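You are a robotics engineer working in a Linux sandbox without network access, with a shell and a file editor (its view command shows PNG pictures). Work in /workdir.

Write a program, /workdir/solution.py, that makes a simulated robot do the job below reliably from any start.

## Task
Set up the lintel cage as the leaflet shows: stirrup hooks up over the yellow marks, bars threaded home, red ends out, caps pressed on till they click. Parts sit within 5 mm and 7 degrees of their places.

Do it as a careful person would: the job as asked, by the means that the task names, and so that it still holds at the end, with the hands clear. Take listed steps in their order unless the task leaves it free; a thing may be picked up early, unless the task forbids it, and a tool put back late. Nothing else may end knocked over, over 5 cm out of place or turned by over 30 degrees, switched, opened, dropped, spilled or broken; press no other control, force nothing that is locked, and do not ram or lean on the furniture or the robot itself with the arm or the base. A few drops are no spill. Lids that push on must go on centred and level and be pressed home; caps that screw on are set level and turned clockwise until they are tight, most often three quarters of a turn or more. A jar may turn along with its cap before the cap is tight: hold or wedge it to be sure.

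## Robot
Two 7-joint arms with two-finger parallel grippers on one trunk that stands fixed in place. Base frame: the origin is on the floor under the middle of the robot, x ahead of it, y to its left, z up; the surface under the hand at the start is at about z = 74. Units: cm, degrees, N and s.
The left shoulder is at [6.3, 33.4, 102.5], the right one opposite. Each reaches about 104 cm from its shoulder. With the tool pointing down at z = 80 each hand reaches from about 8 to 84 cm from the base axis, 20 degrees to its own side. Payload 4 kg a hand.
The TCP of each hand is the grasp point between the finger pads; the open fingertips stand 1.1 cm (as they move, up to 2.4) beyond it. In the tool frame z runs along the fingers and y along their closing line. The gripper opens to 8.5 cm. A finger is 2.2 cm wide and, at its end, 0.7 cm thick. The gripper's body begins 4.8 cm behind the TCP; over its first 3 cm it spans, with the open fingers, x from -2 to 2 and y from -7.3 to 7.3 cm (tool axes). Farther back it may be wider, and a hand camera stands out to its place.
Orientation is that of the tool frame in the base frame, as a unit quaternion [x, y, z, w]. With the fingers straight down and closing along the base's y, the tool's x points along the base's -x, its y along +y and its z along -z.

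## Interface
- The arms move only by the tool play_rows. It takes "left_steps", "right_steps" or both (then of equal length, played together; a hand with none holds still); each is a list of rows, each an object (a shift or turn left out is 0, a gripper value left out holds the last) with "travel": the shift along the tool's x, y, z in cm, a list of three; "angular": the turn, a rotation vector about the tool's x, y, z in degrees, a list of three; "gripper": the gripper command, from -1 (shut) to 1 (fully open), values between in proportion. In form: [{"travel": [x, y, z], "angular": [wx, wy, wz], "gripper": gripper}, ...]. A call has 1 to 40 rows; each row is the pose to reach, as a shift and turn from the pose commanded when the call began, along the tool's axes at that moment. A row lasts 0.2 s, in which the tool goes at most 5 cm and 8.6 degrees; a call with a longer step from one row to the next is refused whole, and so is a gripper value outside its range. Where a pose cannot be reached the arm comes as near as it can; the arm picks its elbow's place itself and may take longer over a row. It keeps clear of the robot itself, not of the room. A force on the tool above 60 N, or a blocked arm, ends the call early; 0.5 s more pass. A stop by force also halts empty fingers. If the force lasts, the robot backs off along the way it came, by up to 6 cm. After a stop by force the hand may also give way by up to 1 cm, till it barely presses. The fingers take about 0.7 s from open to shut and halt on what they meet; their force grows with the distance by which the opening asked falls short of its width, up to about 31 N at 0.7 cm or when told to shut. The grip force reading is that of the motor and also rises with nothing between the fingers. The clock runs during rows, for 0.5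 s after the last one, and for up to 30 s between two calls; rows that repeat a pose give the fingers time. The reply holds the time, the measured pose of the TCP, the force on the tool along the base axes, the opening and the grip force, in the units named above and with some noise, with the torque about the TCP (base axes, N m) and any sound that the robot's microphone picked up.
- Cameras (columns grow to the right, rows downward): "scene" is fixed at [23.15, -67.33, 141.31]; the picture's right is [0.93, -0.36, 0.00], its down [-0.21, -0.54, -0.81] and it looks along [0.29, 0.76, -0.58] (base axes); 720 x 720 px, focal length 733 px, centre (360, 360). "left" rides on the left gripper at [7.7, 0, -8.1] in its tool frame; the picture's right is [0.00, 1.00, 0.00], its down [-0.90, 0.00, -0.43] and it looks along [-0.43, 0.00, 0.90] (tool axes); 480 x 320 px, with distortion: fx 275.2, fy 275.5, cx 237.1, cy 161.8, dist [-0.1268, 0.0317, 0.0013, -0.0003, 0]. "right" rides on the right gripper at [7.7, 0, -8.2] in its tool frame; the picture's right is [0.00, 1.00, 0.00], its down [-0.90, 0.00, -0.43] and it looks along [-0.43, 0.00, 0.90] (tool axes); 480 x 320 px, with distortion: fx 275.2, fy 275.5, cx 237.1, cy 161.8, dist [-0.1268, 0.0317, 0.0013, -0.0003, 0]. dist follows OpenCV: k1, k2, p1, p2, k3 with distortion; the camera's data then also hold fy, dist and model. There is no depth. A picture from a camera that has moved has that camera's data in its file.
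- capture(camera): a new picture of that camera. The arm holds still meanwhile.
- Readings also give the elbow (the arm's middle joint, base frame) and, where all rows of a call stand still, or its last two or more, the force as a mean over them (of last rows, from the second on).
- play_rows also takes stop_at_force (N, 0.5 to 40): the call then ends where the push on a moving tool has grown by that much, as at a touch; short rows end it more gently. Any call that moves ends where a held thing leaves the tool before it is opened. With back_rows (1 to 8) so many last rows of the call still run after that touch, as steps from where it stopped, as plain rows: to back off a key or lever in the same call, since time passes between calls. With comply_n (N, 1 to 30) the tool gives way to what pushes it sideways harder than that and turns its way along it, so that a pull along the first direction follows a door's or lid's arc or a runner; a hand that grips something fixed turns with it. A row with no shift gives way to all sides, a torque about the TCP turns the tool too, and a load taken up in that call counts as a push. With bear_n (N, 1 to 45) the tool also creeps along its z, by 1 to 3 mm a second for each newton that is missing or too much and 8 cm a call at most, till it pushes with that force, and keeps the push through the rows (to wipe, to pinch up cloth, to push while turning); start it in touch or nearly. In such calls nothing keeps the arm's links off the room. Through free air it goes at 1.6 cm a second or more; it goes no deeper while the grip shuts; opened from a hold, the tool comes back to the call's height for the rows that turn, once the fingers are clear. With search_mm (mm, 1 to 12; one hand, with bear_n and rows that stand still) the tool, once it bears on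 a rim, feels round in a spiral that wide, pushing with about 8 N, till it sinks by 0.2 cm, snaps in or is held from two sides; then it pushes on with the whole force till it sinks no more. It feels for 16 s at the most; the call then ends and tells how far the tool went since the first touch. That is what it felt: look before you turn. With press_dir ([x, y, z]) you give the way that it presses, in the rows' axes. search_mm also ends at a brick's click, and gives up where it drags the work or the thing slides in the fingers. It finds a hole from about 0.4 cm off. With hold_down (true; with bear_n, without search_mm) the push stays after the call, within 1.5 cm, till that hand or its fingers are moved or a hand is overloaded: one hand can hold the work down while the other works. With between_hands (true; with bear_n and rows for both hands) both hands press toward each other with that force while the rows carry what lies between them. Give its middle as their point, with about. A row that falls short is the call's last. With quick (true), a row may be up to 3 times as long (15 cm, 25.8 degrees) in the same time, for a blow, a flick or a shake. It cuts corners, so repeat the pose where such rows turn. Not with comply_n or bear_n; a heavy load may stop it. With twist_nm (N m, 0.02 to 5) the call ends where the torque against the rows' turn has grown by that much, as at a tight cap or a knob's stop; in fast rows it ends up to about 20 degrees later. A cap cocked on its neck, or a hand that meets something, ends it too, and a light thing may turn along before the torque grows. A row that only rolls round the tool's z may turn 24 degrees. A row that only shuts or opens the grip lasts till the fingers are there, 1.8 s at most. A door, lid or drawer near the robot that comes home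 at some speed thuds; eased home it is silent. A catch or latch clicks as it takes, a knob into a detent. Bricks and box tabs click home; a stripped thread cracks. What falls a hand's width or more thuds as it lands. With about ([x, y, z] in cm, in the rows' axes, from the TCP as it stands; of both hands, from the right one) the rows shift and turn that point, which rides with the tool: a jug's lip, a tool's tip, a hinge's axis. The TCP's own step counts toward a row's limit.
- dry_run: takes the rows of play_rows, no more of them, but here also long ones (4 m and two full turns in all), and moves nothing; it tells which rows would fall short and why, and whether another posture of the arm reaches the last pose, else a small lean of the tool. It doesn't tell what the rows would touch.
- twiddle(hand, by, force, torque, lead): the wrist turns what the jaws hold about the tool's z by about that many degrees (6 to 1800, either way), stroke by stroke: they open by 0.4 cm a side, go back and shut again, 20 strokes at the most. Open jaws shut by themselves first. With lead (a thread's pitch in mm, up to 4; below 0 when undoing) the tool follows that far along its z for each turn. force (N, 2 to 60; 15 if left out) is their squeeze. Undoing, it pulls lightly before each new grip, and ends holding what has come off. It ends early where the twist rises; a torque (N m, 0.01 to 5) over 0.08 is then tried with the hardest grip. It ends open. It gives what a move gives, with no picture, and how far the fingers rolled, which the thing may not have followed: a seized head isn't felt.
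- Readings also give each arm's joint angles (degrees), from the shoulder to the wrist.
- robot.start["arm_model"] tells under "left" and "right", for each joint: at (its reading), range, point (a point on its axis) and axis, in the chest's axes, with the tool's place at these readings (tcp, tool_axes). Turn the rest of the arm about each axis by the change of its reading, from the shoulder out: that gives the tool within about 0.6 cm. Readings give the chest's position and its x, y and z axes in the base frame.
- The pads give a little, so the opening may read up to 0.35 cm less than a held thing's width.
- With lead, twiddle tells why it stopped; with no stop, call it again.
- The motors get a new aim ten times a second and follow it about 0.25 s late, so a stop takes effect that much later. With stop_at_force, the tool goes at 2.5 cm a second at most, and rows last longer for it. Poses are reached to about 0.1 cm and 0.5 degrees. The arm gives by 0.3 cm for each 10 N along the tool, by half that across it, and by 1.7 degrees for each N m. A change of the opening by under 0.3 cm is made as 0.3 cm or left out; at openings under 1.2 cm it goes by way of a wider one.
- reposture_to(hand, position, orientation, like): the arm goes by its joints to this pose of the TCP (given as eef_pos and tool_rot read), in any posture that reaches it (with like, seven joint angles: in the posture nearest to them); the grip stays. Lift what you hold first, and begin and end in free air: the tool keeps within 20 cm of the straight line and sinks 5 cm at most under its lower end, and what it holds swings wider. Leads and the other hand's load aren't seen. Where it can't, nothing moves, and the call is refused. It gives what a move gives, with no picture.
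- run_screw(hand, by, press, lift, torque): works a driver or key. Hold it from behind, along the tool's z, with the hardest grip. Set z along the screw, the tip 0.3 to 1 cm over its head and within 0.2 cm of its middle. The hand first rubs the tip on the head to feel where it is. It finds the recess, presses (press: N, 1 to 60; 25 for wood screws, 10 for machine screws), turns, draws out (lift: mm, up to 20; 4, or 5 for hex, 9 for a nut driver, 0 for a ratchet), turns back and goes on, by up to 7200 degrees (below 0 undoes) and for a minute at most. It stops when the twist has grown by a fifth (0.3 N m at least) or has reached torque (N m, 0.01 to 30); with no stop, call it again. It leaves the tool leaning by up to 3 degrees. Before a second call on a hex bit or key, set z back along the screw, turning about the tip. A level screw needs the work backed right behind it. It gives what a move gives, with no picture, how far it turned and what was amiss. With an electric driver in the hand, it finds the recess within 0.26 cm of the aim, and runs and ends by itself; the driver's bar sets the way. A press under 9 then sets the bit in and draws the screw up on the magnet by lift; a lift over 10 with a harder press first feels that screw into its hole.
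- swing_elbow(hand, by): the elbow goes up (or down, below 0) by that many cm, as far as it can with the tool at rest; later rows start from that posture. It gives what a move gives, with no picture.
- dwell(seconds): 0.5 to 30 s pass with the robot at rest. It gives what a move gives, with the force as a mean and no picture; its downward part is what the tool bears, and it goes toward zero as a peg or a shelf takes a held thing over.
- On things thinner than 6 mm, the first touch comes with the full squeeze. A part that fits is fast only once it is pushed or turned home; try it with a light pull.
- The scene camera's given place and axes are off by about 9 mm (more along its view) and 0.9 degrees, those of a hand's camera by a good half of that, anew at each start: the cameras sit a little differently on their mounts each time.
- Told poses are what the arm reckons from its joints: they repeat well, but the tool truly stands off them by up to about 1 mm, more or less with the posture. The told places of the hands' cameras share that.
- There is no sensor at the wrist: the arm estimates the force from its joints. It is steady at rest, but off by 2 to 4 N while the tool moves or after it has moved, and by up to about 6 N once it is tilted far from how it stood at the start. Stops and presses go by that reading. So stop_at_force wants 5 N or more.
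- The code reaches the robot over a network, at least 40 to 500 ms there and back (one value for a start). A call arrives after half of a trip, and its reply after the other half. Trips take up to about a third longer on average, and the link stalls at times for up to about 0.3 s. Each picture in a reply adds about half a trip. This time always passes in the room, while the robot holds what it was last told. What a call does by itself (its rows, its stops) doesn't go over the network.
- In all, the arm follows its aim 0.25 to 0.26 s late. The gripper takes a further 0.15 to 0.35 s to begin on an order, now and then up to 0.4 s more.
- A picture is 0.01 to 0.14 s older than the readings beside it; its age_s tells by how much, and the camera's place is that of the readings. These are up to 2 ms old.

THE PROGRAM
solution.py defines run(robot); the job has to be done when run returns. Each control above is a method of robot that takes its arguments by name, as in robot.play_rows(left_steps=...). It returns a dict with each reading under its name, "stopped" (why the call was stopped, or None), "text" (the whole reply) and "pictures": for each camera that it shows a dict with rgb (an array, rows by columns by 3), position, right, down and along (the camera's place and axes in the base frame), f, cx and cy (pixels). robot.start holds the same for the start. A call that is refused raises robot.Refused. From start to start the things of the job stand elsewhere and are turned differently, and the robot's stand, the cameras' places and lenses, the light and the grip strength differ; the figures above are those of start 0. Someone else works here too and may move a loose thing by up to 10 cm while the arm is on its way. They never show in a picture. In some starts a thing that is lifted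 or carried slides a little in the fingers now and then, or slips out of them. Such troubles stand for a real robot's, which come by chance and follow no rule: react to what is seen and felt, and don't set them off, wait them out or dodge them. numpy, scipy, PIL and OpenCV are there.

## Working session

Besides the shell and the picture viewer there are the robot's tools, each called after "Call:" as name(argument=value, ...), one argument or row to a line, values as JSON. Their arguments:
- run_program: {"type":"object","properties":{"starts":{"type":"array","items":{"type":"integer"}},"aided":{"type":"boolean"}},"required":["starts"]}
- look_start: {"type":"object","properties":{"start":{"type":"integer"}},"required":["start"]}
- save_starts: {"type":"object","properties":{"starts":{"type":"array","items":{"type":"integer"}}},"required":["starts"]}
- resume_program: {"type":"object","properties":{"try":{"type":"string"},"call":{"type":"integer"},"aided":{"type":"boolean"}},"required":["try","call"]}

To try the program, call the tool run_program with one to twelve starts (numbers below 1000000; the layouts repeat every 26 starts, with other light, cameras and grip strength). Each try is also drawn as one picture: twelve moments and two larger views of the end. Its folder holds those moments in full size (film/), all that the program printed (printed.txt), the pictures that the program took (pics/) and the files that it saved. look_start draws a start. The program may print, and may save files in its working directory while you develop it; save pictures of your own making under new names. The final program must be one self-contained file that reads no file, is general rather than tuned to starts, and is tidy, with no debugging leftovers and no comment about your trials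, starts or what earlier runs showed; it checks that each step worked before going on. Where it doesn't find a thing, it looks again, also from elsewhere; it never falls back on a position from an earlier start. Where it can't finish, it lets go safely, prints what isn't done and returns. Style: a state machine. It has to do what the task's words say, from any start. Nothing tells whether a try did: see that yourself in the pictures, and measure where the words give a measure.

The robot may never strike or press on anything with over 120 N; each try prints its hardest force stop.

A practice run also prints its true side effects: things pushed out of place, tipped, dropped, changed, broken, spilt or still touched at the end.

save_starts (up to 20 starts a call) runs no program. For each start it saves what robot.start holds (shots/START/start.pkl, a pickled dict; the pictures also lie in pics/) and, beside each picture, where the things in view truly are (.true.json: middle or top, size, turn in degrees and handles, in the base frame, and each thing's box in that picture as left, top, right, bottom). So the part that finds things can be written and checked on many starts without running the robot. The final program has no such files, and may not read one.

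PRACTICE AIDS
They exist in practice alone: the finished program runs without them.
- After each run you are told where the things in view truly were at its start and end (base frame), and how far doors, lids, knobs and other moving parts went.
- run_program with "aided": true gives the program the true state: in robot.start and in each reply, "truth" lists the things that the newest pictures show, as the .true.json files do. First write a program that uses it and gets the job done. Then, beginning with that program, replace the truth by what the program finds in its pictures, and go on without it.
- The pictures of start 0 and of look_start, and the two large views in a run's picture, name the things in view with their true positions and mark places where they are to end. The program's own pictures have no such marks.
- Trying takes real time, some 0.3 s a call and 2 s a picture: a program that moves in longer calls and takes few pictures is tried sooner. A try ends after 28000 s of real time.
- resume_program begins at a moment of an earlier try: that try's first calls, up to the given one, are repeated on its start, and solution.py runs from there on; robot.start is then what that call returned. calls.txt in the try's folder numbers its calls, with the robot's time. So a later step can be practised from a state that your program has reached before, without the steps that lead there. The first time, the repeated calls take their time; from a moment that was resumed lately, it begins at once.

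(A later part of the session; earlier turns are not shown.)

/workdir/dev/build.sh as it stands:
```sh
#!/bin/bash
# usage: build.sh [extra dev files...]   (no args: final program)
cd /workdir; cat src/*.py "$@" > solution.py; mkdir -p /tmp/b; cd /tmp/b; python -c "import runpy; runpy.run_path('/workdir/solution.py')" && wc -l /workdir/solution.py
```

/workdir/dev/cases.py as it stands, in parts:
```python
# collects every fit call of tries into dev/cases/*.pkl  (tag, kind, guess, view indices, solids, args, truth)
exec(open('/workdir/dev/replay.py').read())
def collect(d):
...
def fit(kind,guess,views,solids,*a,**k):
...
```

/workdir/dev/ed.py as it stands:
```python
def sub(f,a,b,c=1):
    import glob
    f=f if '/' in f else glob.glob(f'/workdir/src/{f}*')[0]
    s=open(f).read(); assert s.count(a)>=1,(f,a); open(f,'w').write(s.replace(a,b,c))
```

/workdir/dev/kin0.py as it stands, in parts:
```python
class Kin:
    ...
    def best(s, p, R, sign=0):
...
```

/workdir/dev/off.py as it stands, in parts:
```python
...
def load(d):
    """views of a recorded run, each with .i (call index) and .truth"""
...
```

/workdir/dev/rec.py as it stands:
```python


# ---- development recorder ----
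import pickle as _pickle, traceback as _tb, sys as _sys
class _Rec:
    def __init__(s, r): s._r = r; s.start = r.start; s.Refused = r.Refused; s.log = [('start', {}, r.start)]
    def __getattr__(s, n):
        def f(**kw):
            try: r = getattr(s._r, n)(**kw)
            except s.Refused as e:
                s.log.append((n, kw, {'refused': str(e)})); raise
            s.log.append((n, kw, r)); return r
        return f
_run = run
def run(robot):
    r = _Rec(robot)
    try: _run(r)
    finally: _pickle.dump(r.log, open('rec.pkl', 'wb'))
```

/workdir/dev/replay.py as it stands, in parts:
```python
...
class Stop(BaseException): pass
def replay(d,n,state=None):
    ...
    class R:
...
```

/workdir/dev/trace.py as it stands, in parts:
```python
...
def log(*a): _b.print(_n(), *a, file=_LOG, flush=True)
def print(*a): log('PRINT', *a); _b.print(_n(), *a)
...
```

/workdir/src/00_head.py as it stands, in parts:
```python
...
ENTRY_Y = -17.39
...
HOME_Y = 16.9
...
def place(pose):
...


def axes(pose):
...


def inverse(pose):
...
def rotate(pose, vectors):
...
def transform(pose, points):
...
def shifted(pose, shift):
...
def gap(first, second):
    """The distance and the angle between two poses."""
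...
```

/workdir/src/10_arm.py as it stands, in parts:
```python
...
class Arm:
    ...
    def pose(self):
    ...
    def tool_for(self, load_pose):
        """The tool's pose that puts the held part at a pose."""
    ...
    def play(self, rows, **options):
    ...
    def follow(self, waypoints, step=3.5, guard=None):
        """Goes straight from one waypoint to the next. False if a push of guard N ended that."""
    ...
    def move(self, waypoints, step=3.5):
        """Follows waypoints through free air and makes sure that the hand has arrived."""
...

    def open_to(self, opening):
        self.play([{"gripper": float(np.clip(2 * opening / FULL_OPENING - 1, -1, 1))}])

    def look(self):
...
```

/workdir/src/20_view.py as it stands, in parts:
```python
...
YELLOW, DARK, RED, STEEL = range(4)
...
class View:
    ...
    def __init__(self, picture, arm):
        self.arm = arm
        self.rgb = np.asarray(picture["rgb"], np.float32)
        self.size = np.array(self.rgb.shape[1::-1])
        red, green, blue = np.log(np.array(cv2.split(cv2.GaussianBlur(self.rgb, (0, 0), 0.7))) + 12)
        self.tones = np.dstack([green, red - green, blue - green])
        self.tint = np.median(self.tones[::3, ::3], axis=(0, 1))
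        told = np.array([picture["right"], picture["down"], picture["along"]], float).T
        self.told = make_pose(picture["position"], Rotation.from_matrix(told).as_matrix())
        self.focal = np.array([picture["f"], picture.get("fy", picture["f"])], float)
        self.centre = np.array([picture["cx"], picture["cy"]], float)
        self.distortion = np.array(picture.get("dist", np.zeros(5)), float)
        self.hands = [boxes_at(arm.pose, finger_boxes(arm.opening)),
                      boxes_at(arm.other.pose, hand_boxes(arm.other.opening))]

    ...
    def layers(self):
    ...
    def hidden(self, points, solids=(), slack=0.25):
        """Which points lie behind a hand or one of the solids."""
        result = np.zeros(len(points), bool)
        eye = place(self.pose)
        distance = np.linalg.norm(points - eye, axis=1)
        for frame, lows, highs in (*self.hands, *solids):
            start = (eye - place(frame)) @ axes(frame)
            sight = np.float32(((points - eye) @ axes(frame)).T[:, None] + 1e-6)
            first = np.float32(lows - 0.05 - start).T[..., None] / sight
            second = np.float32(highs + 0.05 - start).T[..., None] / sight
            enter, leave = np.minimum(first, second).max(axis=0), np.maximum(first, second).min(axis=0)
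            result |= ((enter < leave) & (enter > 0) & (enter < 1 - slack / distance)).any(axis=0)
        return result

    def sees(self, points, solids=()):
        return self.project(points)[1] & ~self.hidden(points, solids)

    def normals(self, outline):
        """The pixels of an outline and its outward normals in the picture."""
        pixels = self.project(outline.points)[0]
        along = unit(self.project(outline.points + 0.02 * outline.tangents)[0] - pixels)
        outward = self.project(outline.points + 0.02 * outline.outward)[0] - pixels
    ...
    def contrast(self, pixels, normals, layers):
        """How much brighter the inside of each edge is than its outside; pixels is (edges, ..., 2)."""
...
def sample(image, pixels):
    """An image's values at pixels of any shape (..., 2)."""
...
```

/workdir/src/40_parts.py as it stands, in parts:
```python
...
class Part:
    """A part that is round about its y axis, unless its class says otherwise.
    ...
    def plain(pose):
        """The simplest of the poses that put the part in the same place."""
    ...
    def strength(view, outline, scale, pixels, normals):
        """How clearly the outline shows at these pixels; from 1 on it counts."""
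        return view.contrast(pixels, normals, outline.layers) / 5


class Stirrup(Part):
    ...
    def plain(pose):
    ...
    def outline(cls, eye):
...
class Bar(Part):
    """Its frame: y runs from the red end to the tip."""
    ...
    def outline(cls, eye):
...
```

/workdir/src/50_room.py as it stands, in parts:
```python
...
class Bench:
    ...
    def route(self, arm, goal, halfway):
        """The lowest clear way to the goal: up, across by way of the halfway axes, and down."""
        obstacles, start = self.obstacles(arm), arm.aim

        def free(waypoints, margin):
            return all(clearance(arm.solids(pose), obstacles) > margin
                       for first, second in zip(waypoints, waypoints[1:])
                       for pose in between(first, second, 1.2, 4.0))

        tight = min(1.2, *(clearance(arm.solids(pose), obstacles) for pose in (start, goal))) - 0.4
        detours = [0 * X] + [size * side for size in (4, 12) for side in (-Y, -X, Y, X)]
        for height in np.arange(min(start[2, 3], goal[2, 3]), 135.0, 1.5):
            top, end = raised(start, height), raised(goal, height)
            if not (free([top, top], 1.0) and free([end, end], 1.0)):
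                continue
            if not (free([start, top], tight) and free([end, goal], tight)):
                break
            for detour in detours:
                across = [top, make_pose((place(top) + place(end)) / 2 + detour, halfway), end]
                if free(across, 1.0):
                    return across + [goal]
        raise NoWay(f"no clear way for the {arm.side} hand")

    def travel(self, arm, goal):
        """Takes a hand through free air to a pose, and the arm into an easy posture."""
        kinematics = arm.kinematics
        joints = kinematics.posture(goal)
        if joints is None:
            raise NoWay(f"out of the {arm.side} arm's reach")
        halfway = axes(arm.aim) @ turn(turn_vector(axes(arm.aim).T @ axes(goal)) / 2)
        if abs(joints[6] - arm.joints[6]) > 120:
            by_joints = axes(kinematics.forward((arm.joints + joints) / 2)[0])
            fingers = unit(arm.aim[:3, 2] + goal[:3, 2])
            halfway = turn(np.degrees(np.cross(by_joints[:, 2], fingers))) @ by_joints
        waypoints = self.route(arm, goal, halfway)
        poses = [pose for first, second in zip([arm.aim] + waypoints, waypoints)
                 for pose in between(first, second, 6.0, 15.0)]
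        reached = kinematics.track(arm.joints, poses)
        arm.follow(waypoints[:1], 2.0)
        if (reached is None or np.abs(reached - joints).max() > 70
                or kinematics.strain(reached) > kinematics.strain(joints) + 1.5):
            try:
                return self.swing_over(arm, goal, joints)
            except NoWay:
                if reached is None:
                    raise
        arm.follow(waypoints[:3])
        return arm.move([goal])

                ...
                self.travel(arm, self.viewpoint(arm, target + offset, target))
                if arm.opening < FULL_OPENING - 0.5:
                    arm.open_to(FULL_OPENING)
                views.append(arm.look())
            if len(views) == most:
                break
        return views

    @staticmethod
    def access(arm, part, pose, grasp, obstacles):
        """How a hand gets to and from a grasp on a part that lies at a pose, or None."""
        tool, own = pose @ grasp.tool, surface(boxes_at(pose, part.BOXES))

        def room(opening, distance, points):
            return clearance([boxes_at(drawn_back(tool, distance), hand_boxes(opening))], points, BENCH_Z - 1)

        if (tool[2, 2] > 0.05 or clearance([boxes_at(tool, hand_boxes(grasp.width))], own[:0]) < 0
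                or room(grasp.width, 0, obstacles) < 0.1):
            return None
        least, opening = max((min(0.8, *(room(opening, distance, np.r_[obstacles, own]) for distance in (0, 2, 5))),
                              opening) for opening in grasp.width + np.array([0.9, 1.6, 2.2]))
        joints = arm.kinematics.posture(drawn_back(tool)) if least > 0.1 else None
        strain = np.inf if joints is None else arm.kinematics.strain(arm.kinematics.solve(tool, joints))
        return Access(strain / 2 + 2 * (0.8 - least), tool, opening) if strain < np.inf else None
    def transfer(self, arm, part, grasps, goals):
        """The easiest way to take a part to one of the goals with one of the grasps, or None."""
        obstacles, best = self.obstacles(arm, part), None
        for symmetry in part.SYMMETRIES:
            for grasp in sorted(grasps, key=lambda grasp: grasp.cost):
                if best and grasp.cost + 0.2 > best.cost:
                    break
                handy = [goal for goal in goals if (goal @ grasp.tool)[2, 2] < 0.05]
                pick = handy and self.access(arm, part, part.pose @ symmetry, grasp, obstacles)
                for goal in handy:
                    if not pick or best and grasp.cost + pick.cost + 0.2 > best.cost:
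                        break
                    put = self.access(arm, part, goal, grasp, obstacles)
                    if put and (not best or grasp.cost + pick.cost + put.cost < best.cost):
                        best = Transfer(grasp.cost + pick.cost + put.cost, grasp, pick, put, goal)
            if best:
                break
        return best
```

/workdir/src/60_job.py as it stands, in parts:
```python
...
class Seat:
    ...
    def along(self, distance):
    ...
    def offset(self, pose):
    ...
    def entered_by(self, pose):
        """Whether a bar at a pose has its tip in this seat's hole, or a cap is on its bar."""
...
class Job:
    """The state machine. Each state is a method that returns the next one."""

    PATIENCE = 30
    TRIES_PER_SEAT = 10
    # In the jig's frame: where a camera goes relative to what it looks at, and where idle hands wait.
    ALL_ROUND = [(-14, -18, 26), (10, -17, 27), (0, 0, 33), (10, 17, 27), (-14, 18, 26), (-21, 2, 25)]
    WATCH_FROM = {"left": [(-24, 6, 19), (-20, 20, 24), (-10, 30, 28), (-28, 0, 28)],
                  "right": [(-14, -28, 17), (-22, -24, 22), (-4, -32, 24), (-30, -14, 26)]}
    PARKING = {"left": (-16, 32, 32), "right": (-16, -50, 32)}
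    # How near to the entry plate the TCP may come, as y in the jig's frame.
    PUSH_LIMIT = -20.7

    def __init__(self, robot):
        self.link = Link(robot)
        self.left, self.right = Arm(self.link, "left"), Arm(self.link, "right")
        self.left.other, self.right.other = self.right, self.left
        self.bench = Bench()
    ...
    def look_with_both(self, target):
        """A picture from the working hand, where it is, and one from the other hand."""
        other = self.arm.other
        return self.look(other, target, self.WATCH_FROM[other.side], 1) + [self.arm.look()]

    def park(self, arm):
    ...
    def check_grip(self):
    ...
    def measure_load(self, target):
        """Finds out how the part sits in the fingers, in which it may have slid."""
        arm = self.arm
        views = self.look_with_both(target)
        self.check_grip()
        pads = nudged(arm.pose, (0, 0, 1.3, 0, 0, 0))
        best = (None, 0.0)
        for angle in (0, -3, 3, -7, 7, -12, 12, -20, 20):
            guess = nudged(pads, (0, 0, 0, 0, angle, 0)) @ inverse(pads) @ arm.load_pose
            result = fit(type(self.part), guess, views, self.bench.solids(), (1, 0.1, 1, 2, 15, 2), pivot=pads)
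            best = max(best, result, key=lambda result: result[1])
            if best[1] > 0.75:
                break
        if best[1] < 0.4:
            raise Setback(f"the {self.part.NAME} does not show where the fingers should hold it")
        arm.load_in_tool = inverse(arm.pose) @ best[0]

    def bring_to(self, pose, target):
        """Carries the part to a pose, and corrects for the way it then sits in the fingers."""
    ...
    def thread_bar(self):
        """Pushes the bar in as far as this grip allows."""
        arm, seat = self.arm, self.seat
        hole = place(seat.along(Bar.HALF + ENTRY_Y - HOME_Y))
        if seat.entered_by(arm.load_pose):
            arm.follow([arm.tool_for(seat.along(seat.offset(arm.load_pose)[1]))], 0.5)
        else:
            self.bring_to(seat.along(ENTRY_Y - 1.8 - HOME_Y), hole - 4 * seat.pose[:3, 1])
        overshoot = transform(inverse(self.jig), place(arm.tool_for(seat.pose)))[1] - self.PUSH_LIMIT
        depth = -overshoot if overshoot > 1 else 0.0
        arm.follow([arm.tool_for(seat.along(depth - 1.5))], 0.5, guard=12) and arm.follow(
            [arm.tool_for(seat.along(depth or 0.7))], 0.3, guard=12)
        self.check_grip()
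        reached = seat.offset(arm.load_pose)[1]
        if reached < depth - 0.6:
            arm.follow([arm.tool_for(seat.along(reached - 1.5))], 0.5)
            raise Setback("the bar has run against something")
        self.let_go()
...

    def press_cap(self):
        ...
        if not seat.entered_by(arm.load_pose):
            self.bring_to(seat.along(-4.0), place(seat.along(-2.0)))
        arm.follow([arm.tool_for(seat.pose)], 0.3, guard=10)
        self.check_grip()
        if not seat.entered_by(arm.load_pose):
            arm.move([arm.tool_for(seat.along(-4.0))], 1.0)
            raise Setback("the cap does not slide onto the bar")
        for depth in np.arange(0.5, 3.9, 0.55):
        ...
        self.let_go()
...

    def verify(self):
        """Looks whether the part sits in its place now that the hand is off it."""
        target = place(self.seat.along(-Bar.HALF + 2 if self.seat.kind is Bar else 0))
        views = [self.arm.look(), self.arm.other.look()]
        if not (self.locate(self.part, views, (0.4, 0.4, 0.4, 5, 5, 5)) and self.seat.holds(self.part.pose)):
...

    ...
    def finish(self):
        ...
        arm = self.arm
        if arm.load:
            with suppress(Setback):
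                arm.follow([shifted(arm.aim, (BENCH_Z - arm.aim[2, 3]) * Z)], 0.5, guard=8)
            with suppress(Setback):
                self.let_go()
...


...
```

View /workdir/v/m.png

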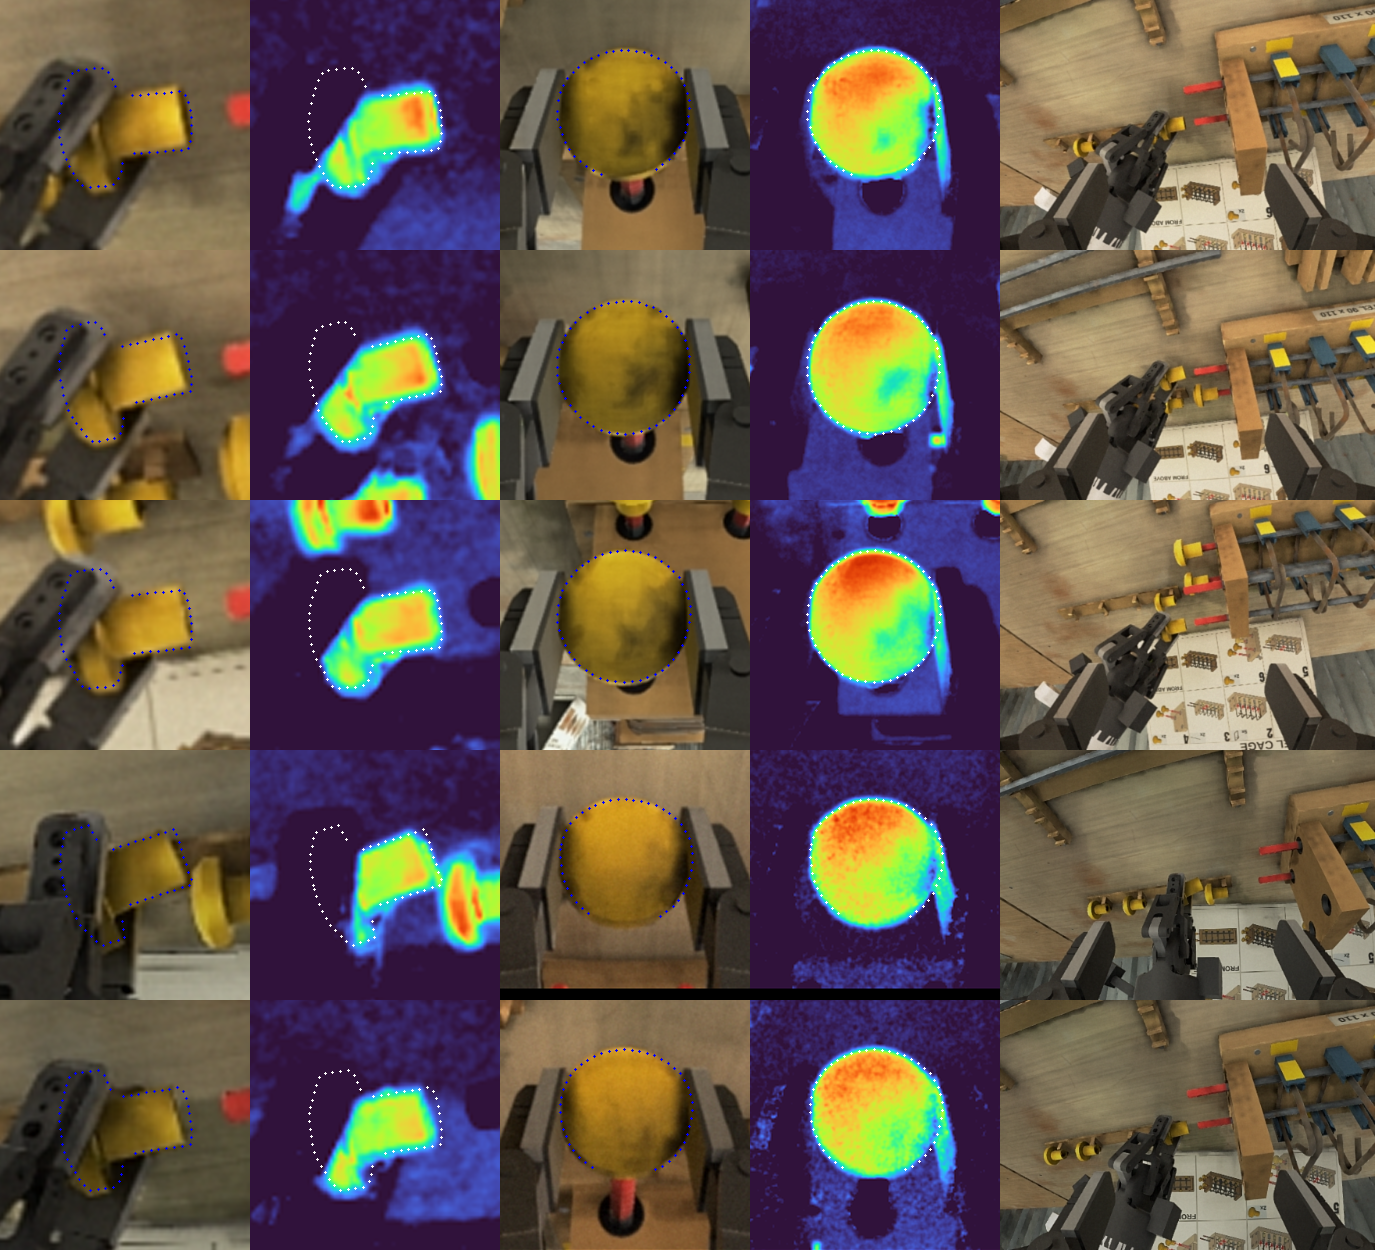

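```bash
cd /workdir && python - <<'E'
exec(open('dev/ed.py').read())
sub('40','''        return view.contrast(pixels, normals, outline.layers) / 5
''','''        contrast = view.contrast(pixels, normals, outline.layers)
        return np.tanh(contrast / GATE) * (BASE + view.sharpness(pixels, normals) / 10)
''')
sub('20','''        return result


def compass_index''','''        return result

    def sharpness(self, pixels, normals):
        """How much the colour changes across each edge, in whatever way."""
        return np.linalg.norm(sample(self.smooth, pixels - normals) - sample(self.smooth, pixels + normals), axis=-1)


GATE, BASE = 12, 1.0
def compass_index''')
sub('20','''        red, green, blue = np.log(np.array(cv2.split(cv2.GaussianBlur(self.rgb, (0, 0), 0.7))) + 12)
''','''        self.smooth = cv2.GaussianBlur(self.rgb, (0, 0), 0.7)
        red, green, blue = np.log(np.array(cv2.split(self.smooth)) + 12)
''')
E
cat > dev/b1.py <<'E'
exec(open('dev/cases.py').read())
C=[c for d in sorted(glob.glob('runs/015_*')) for c in collect(d) if c['kind'] is not Stirrup and c['t']]
def tilt(p): return 90-abs(np.degrees(np.arcsin(p[2,1])))
def bench(name,kinds=(Cap,Bar)):
    print(name)
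    for kind in kinds:
        for tag in('take_stock','pick','measure_load','verify'):
            E=[]
            for c in C:
                if c['kind'] is kind and c['tag']==tag:
                    p,s=fit(kind,c['guess'],c['views'],c['solids'],*c['a'],**c['k']); E.append([*rotate(inverse(c['jig']),place(p)-c['t']['centre']),tilt(p)-90+abs(90-c['t']['tilt']),s])
            E=np.array(E); print('  ',kind.NAME,tag.ljust(12),len(E),'mean',E.mean(0),'sd',E.std(0),'minshare %.2f'%E[:,4].min())
if __name__=='__main__':
    new=Part.strength
    Part.strength=staticmethod(lambda view,outline,scale,pixels,normals:view.contrast(pixels,normals,outline.layers)/5); bench('old')
    Part.strength=staticmethod(new)
    for GATE,BASE in((12,1),(6,1),(20,1)): bench((GATE,BASE))
E
time python dev/b1.py
```

```text
old
   cap take_stock   32 mean [-0.29  0.13  0.05 -4.05  0.72] sd [0.09 0.12 0.13 2.93 0.07] minshare 0.57
   cap pick         17 mean [-0.08  0.12 -0.01 -4.46  0.89] sd [0.1  0.18 0.1  3.59 0.07] minshare 0.72
   cap measure_load 34 mean [-0.07  0.06 -0.03  1.88  0.79] sd [0.06 0.1  0.06 4.63 0.08] minshare 0.54
   cap verify       14 mean [-0.08  0.07 -0.01 -0.97  0.85] sd [0.06 0.05 0.04 0.65 0.05] minshare 0.72
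   bar take_stock   26 mean [-0.1   0.1   0.01 -0.19  0.82] sd [0.06 0.12 0.1  0.14 0.06] minshare 0.66
   bar pick         31 mean [-0.08  0.05 -0.02 -0.24  0.77] sd [0.1  0.15 0.09 0.17 0.09] minshare 0.62
   bar measure_load 15 mean [-0.06 -0.14  0.   -0.14  0.74] sd [0.08 0.08 0.11 0.34 0.07] minshare 0.62
   bar verify       14 mean [-0.01  0.07 -0.12 -0.25  0.66] sd [0.1  0.06 0.04 0.11 0.07] minshare 0.53
(12, 1)
   cap take_stock   32 mean [-0.11  0.01  0.02 -0.83  0.88] sd [0.05 0.12 0.1  0.75 0.06] minshare 0.76
   cap pick         17 mean [-0.08  0.01  0.02 -4.33  0.93] sd [0.08 0.17 0.08 3.53 0.06] minshare 0.72
   cap measure_load 34 mean [-0.07 -0.06  0.    1.23  0.87] sd [0.06 0.08 0.05 2.28 0.07] minshare 0.71
   cap verify       14 mean [-0.07 -0.04 -0.02 -0.58  0.91] sd [0.06 0.07 0.03 0.37 0.05] minshare 0.78
   bar take_stock   26 mean [-0.09  0.06 -0.07 -0.14  0.72] sd [0.05 0.11 0.1  0.13 0.09] minshare 0.54
   bar pick         31 mean [-0.06  0.05 -0.04 -0.3   0.83] sd [0.11 0.15 0.1  0.26 0.08] minshare 0.57
   bar measure_load 15 mean [-0.06 -0.15 -0.   -0.26  0.73] sd [0.1  0.1  0.13 0.37 0.07] minshare 0.59
   bar verify       14 mean [ 0.    0.06 -0.1  -0.23  0.67] sd [0.08 0.05 0.07 0.16 0.11] minshare 0.53
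(6, 1)
   cap take_stock   32 mean [-0.11  0.01  0.01 -0.75  0.88] sd [0.05 0.12 0.1  0.7  0.05] minshare 0.78
   cap pick         17 mean [-0.08  0.    0.02 -4.31  0.92] sd [0.08 0.18 0.08 3.52 0.07] minshare 0.70
   cap measure_load 34 mean [-0.07 -0.08  0.01  1.14  0.87] sd [0.06 0.09 0.05 2.14 0.07] minshare 0.71
   cap verify       14 mean [-0.07 -0.04 -0.02 -0.56  0.91] sd [0.06 0.07 0.03 0.33 0.06] minshare 0.75
   bar take_stock   26 mean [-0.09  0.07 -0.11 -0.22  0.7 ] sd [0.08 0.11 0.1  0.18 0.09] minshare 0.55
   bar pick         31 mean [-0.07  0.05 -0.03 -0.35  0.8 ] sd [0.1  0.15 0.1  0.28 0.13] minshare 0.47
   bar measure_load 15 mean [-0.06 -0.16 -0.01 -0.26  0.74] sd [0.1  0.09 0.14 0.36 0.06] minshare 0.63
   bar verify       14 mean [ 0.01  0.06 -0.09 -0.26  0.66] sd [0.07 0.06 0.09 0.16 0.11] minshare 0.52
(20, 1)
   cap take_stock   32 mean [-0.12  0.01  0.02 -0.8   0.88] sd [0.05 0.12 0.1  0.69 0.05] minshare 0.75
   cap pick         17 mean [-0.08  0.03  0.02 -4.35  0.94] sd [0.08 0.17 0.08 3.54 0.07] minshare 0.77
   cap measure_load 34 mean [-0.07 -0.05 -0.    1.36  0.86] sd [0.06 0.08 0.05 2.47 0.07] minshare 0.68
   cap verify       14 mean [-0.07 -0.04 -0.02 -0.51  0.92] sd [0.06 0.07 0.03 0.41 0.05] minshare 0.80
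   bar take_stock   26 mean [-0.09  0.07 -0.06 -0.12  0.74] sd [0.05 0.11 0.1  0.09 0.08] minshare 0.56
   bar pick         31 mean [-0.06  0.05 -0.04 -0.27  0.84] sd [0.1  0.15 0.1  0.24 0.08] minshare 0.59
   bar measure_load 15 mean [-0.06 -0.16 -0.   -0.21  0.73] sd [0.09 0.11 0.13 0.37 0.07] minshare 0.56
   bar verify       14 mean [ 0.    0.06 -0.1  -0.22  0.68] sd [0.08 0.05 0.06 0.16 0.1 ] minshare 0.56
real	2m12.952s
user	2m10.822s
sys	0m4.718s
```

```bash
cd /workdir && python - <<'E'
exec(open('dev/ed.py').read())
sub('20','GATE, BASE = 12, 1.0\n','')
sub('40','''        contrast = view.contrast(pixels, normals, outline.layers)
        return np.tanh(contrast / GATE) * (BASE + view.sharpness(pixels, normals) / 10)
''','''        return view.contrast(pixels, normals, outline.layers) / 5
''')
sub('40','''    @staticmethod
    def maps(view):
        return [np.clip(3 * view.layers[YELLOW]''','''    @staticmethod
    def strength(view, outline, scale, pixels, normals):
        contrast = view.contrast(pixels, normals, outline.layers)
        return np.tanh(contrast / 12) * (1 + view.sharpness(pixels, normals) / 10)

    @staticmethod
    def maps(view):
        return [np.clip(3 * view.layers[YELLOW]''')
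sub('50','self.access(arm, part, part.pose @ symmetry, grasp, obstacles)','self.access(arm, part, part.plain(part.pose) @ symmetry, grasp, obstacles)')
sub('60','''    WATCH_FROM = {"left": [(-24, 6, 19), (-20, 20, 24), (-10, 30, 28), (-28, 0, 28)],
                  "right": [(-14, -28, 17), (-22, -24, 22), (-4, -32, 24), (-30, -14, 26)]}
''','''    WATCH_FROM = {Stirrup: [(-14, -28, 17), (-22, -24, 22), (-4, -32, 24), (-30, -14, 26)],
                  Bar: [(-26, 6, 19), (-20, 20, 24), (-10, 30, 28), (-28, 0, 28)],
                  Cap: [(-22, 6, 11), (-26, 6, 19), (-20, 20, 24), (-10, 30, 28), (-28, 0, 28)]}
''')
sub('60','''        other = self.arm.other
        return self.look(other, target, self.WATCH_FROM[other.side], 1) + [self.arm.look()]
''','''        return self.look(self.arm.other, target, self.WATCH_FROM[self.seat.kind], 1) + [self.arm.look()]
''')
sub('60','''        hole = place(seat.along(Bar.HALF + ENTRY_Y - HOME_Y))
        if seat.entered_by(arm.load_pose):
''','''        if seat.entered_by(arm.load_pose):
            self.measure_load(transform(arm.load_pose, (Bar.HALF - 6) * Y))
''')
sub('60','''            self.bring_to(seat.along(ENTRY_Y - 1.8 - HOME_Y), hole - 4 * seat.pose[:3, 1])
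''','''            ready = seat.along(ENTRY_Y - 1.8 - HOME_Y)
            self.bring_to(ready, transform(ready, (Bar.HALF - 2) * Y))
''')
sub('60','''        self.check_grip()
        if not seat.entered_by(arm.load_pose):
            arm.move(''','''        self.check_grip()
        if not seat.entered_by(arm.load_pose):
            arm.feel_for_hole(seat.pose[:3, 1])
        if not seat.entered_by(arm.load_pose):
            arm.move(''')
sub('60','''        target = place(self.seat.along(-Bar.HALF + 2 if self.seat.kind is Bar else 0))
''','')
sub('10','''    def open_to(''','''    def feel_for_hole(self, direction):
        """Presses lightly in a direction and feels round in a spiral till the tool sinks in."""
        self.play([{}] * 3, bear_n=10, search_mm=5, press_dir=(direction @ axes(self.aim)).tolist())
        self.aim = self.pose

    def open_to(''')
E
cat > dev/snap.py <<'E'
# snap.py run_dir call state : job state at the first entry of `state` at that call -> dev/snap_data.py
exec(open('/workdir/dev/replay.py').read())
import io, base64, zlib
d,n,state=sys.argv[1],int(sys.argv[2]),sys.argv[3]
job,V,L=replay(d,n,state)
class P(pickle.Pickler):
    def persistent_id(s,o):
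        if o is job.link.robot: return 'robot'
        if isinstance(o,type) and o.__name__ in 'Job Link Arm Kinematics Bench Seat Stirrup Bar Cap Grasp Access Transfer'.split(): return o.__name__
job.link.readings=None; job.bench.fixture_points=np.float32(job.bench.fixture_points)
b=io.BytesIO(); P(b).dump(job.__dict__)
open('/workdir/dev/snap_data.py','w').write(f'''
import io as _io, base64 as _b64, zlib as _z
def run(robot):
    class U(_pickle.Unpickler):
        def persistent_load(s, p): return robot if p == 'robot' else globals()[p]
    job = Job(robot); job.__dict__.update(U(_io.BytesIO(_z.decompress(_b64.b64decode({base64.b64encode(zlib.compress(b.getvalue()))!r})))).load())
    job.link.readings = robot.start
    if 'experiment' in globals(): return experiment(job)
    job.find_jig = job.{state}; job.run()
''')
E
python dev/snap.py runs/015_start24 $(grep -m1 '== press_cap' runs/015_start24/log.txt | cut -d' ' -f1) press_cap; grep -m1 '== press_cap' runs/015_start24/log.txt; sed -n '1,4p' runs/015_start24/calls.txt | cut -c1-150
cat > dev/x1.py <<'E'

def experiment(job):
    arm, seat = job.arm, job.seat
    job.bring_to(seat.along(-4.0), place(seat.along(-2.0)))
    for off in [(0,0),(.15,0),(-.15,0),(0,.15),(0,-.15),(.3,0),(-.3,0),(0,.3),(0,-.3),(.35,.35)]:
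        job.bring_to(seat.along(-4.0), place(seat.along(-2.0)))
        o = rotate(job.jig, (off[0], 0, off[1]))
        arm.follow([shifted(arm.tool_for(seat.along(-3.6)), o)])
        r = arm.follow([shifted(arm.tool_for(seat.along(-1)), o)], 0.3, guard=10); log('OFF', off, r, seat.offset(arm.load_pose))
        if not r:
            t = job.link.readings['time']; arm.feel_for_hole(seat.pose[:3, 1]); R = job.link.readings
            log('FEEL', R['time'] - t, seat.offset(arm.load_pose), arm.force, R['text'].split('\n')[0][:400])
            arm.play([{}]); log('  after', seat.offset(arm.load_pose), arm.force)
        if job.link.clicks: break
        arm.follow([arm.tool_for(seat.along(-4.0))], 1.0); log('  back', seat.offset(arm.load_pose))
E
dev/build.sh dev/trace.py dev/snap_data.py dev/x1.py dev/rec.py
```

```text
236 == press_cap lower far cap t 442.5 cpu 30
1 0.1 s capture
2 5.9 s play_rows
3 9.2 s play_rows
4 12.2 s play_rows
1798 /workdir/solution.py
```

Call:
resume_program(
  try="015_start24",
  call=236,
  aided=true,
)

```text
start 24: the program ran to its end; ended at 571 s after 87 calls; force stops 0; side effects: lintel cap3 is still touched; picture: runs/016_start24/film.png
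truly, at the start (base frame, cm): lintel stirrup middle [48.9, 31.9, 80.3], turned -90.0 degrees; lintel stirrup middle [48.9, 26.9, 80.3], turned -90.0 degrees; lintel stirrup middle [48.9, 21.9, 80.3], turned -90.0 degrees; lintel stirrup middle [48.9, 16.9, 80.3], turned -90.0 degrees; lintel stirrup middle [48.9, 11.9, 80.3], turned -90.0 degrees; red-ended bar middle [45.1, -17.0, 76.1], turned -180.0 degrees; red-ended bar middle [48.9, -16.9, 76.1], turned 0.0 degrees; red-ended bar middle [52.9, -16.9, 76.1], turned 0.0 degrees; red-ended bar middle [57.1, -16.9, 76.1], turned -180.0 degrees; mushroom cap middle [75.0, -9.8, 76.4], turned 176.0 degrees; mushroom cap middle [75.0, -17.6, 76.4], turned 176.0 degrees; mushroom cap middle [75.1, -25.4, 76.4], turned 176.0 degrees; mushroom cap middle [75.1, -33.2, 76.4], turned 176.0 degrees
truly, at the end (base frame, cm): lintel stirrup middle [66.5, 30.0, 83.0], turned -90.0 degrees; lintel stirrup middle [66.5, 24.5, 83.0], turned 90.0 degrees; lintel stirrup middle [66.5, 19.1, 83.0], turned -89.0 degrees; lintel stirrup middle [66.4, 13.6, 83.0], turned 91.0 degrees; lintel stirrup middle [66.6, 8.2, 83.0], turned -90.0 degrees; red-ended bar middle [45.1, -17.0, 76.1], turned -180.0 degrees; red-ended bar middle [48.9, -16.9, 76.1], turned 0.0 degrees; red-ended bar middle [63.3, 16.4, 78.8], turned 0.0 degrees; red-ended bar middle [69.3, 12.9, 78.7], turned -177.0 degrees; mushroom cap middle [75.0, -9.8, 76.4], turned 176.0 degrees; mushroom cap middle [75.0, -17.6, 76.4], turned 176.0 degrees; mushroom cap middle [75.1, -25.4, 76.4], turned 176.0 degrees; mushroom cap middle [69.7, -6.4, 78.9], turned -172.0 degrees; leaflet middle [97.4, 8.8, 87.3], turned -89.0 degrees
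```

```bash
cd /workdir && d=$(ls -d runs/* | tail -1); echo $d; cut -c1-520 $d/log.txt
```

```text
runs/016_start24
6   load [0.93] change [-0.05  0.26 -0.22 -3.97  0.01 -0.04] err [-0.16 -0.06 -0.  ] 85
9   load [0.94] change [-0.06 -0.04 -0.02 -0.11  0.05  0.04] err [-0.15 -0.07  0.01] 89
12   load [0.94] change [-0.01  0.01  0.   -0.55 -0.   -0.11] err [-0.15 -0.1   0.02] 89
15 OFF (0, 0) True [-0.04 -0.94 -0.01]
16   back [-0.1 -4.  -0. ]
18   load [0.92] change [ 0.04  0.02 -0.    0.41  0.01 -0.25] err [-0.18 -0.1  -0.02] 90
21   ! stopped in row 8 (right hand): the force on the tool changed None F [-2.  1. -1.]
21 OFF (0.15, 0) False [ 0.04 -2.39 -0.02]
22   ! stopped in row 3 (right hand): it sank and bears again, or i None F [-2.7 -0.4  1.4]
22 FEEL 3.5 [-0.05 -0.21 -0.02] [-2.7 -0.4  1.4] time: 466.8
23   after [-0.05 -0.22 -0.01] [-2.6  0.2  1.4]
24   back [ 0.   -3.91  0.06]
26   load [0.95] change [ 0.01  0.   -0.    0.57  0.04 -0.13] err [-0.11 -0.13 -0.06] 90
29 OFF (-0.15, 0) True [-0.1  -0.93 -0.  ]
30   back [-0.02 -3.98 -0.01]
32   load [0.92] change [ 0.    0.04  0.02 -0.66  0.04 -0.17] err [-0.13 -0.06 -0.01] 89
35 OFF (0, 0.15) True [ 0.03 -0.92  0.14]
36   back [ 0.02 -3.96  0.03]
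38   load [0.93] change [ 0.01 -0.03 -0.01 -0.41  0.03 -0.19] err [-0.09 -0.11 -0.  ] 90
41 OFF (0, -0.15) True [-0.03 -0.98 -0.1 ]
42   back [ 0.05 -3.99 -0.02]
44   load [0.86] change [-0.08  0.05 -0.03  0.06  0.09 -0.  ] err [-0.15 -0.06 -0.07] 92
47   ! stopped in row 8 (right hand): the force on the tool changed None F [-2.1 -0.7  1.5]
47 OFF (0.3, 0) False [ 0.37 -2.59  0.03]
48   ! stopped in row 3 (right hand): it sank and bears again, or i None F [-3.7 -0.5 -0.3]
48 FEEL 7.699999999999989 [-0.11 -0.13 -0.09] [-3.7 -0.5 -0.3] time: 499.7
49   after [-0.11 -0.13 -0.09] [-3.7 -0.3 -0.1]
50   back [ 0.   -4.02  0.02]
52   load [0.84] change [ 0.06  0.01  0.03  3.49  0.01 -0.2 ] err [-0.15 -0.04 -0.06] 92
55   load [0.96] change [-0.   -0.03  0.03 -2.71 -0.03 -0.05] err [-0.08 -0.03 -0.06] 89
58 OFF (-0.3, 0) True [-0.26 -0.94 -0.02]
59   back [ 0.02 -3.98 -0.04]
61   load [0.9] change [-0.    0.02 -0.04  0.43  0.08 -0.1 ] err [-0.11 -0.08 -0.1 ] 91
64   ! stopped in row 7 (right hand): the force on the tool changed None F [-1.8  1.3 -0.2]
64 OFF (0, 0.3) False [ 0.05 -2.53  0.2 ]
65   ! stopped in row 3 (right hand): it sank and bears again, or i None F [-3.6  0.3 -1.6]
65 FEEL 9.700000000000045 [-0.07 -0.13  0.05] [-3.6  0.3 -1.6] time: 523.6
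66   after [-0.11 -0.13  0.  ] [-3.6  0.2 -1.6]
67   back [-0.06 -3.9  -0.04]
69   load [0.88] change [-0.01 -0.01 -0.03 -0.79  0.01 -0.11] err [-0.09 -0.03 -0.09] 90
74   ! stopped in row 8 (right hand): the force on the tool changed None F [-2.9  0.4  0.1]
74 OFF (0, -0.3) False [-0.06 -2.16 -0.19]
75 FEEL 18.800000000000068 [-0.11 -0.08  0.18] [-1.3 -3.9 -2.9] time: 551.1
76   after [-0.11 -0.08  0.19] [-1.4 -3.7 -2.7]
77   back [-0.05 -3.44  0.33]
81   load [0.85] change [ 0.04 -0.04  0.01 -1.8  -0.07 -0.21] err [-0.13 -0.08 -0.05] 89
84   ! stopped in row 9 (right hand): the force on the tool changed None F [-3.6 -1.1 -0.8]
84 OFF (0.35, 0.35) False [ 0.37 -1.94  0.28]
85   ! stopped in row 3 (right hand): it sank and bears again, or i None F [-3.5 -0.8 -0.7]
85 FEEL 8.299999999999955 [ 0.29 -1.96  0.27] [-3.5 -0.8 -0.7] time: 568.9
86   after [ 0.3  -1.96  0.27] [-3.4 -0.7 -0.9]
87   back [-0.  -3.9  0.1]
```

```bash
cd /workdir && python - <<'E'
exec(open('dev/ed.py').read())
sub('50','''        detours = [0 * X]''','''        if gap(start, goal)[0] < 2 and gap(start, goal)[1] < 15 and free([start, goal], tight):
            return [start, goal]
        detours = [0 * X]''')
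sub('50','''        arm.follow(waypoints[:3])
''','''        arm.follow(waypoints[:-1])
''')
sub('60','''            self.bring_to(seat.along(-4.0), place(seat.along(-2.0)))
''','''            distance = min(4.0, gap(arm.load_pose, seat.pose)[0])
            self.bring_to(seat.along(-distance), place(seat.along(-2.0)))
''')
sub('60','''            arm.move([arm.tool_for(seat.along(-4.0))], 1.0)
''','''            arm.follow([arm.tool_for(seat.along(-3.2))], 1.0)
''')
sub('60','''        if arm.load:
            with suppress(Setback):
                arm.follow(''','''        if arm.load:
            with suppress(Setback):
                if not self.seat.entered_by(arm.load_pose):
                    arm.follow(''')
sub('60','''            if best[1] > 0.75:''','''            if best[1] > 0.7:''')
E
cat > dev/sum.py <<'E'
# sum.py run_prefix : statistics out of the trace logs
import sys,glob,re,numpy as np,collections
np.set_printoptions(suppress=True, precision=2, linewidth=190)
S=collections.defaultdict(list); F=[]
for d in sorted(sum((glob.glob(f'/workdir/runs/{p}*') for p in sys.argv[1:]),[])):
    st=None; f=[]
    for l in open(d+'/log.txt'):
        w=l.split(); A=[np.array(x.replace(',',' ').split(),float) for x in re.findall(r'\[([-\d\s.,e]*)\]',l)] if w[1] in('locate','load','!','cal') else None
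        if w[1]=='==': st=w[2]; kind=[k for k in('stirrup','bar','cap','None') if k in w[3:]][0]
        if w[1]=='locate': S[st,w[2]].append((A[0][-1],d[-11:],w[0],*(A[3] if len(A)>3 else [0,0,0])))
        if w[1]=='load': S['load',kind].append((A[0].max(),d[-11:],w[0],*(A[2] if len(A)>2 else [0,0,0])))
        if w[1]=='!' and 'snap' in l: f.append(round(np.linalg.norm(A[-1])))
        if w[1]=='spot': f.append(w[2])
        if w[1]=='cal' and len(A[2])>1: f.append((len(A[2]),float(A[2].min())))
    print(d[14:],f,'laydowns',open(d+'/log.txt').read().count('== lay_down'))
for k,v in sorted(S.items()):
    v.sort(); E=np.array([x[3:] for x in v]); print(k,len(v),'median',v[len(v)//2][0],'low',[(float(x[0]),*x[1:3]) for x in v[:3]],'err90',np.percentile(np.abs(E),90,axis=0))
E
dev/build.sh dev/trace.py dev/rec.py
```

```text
1778 /workdir/solution.py
```

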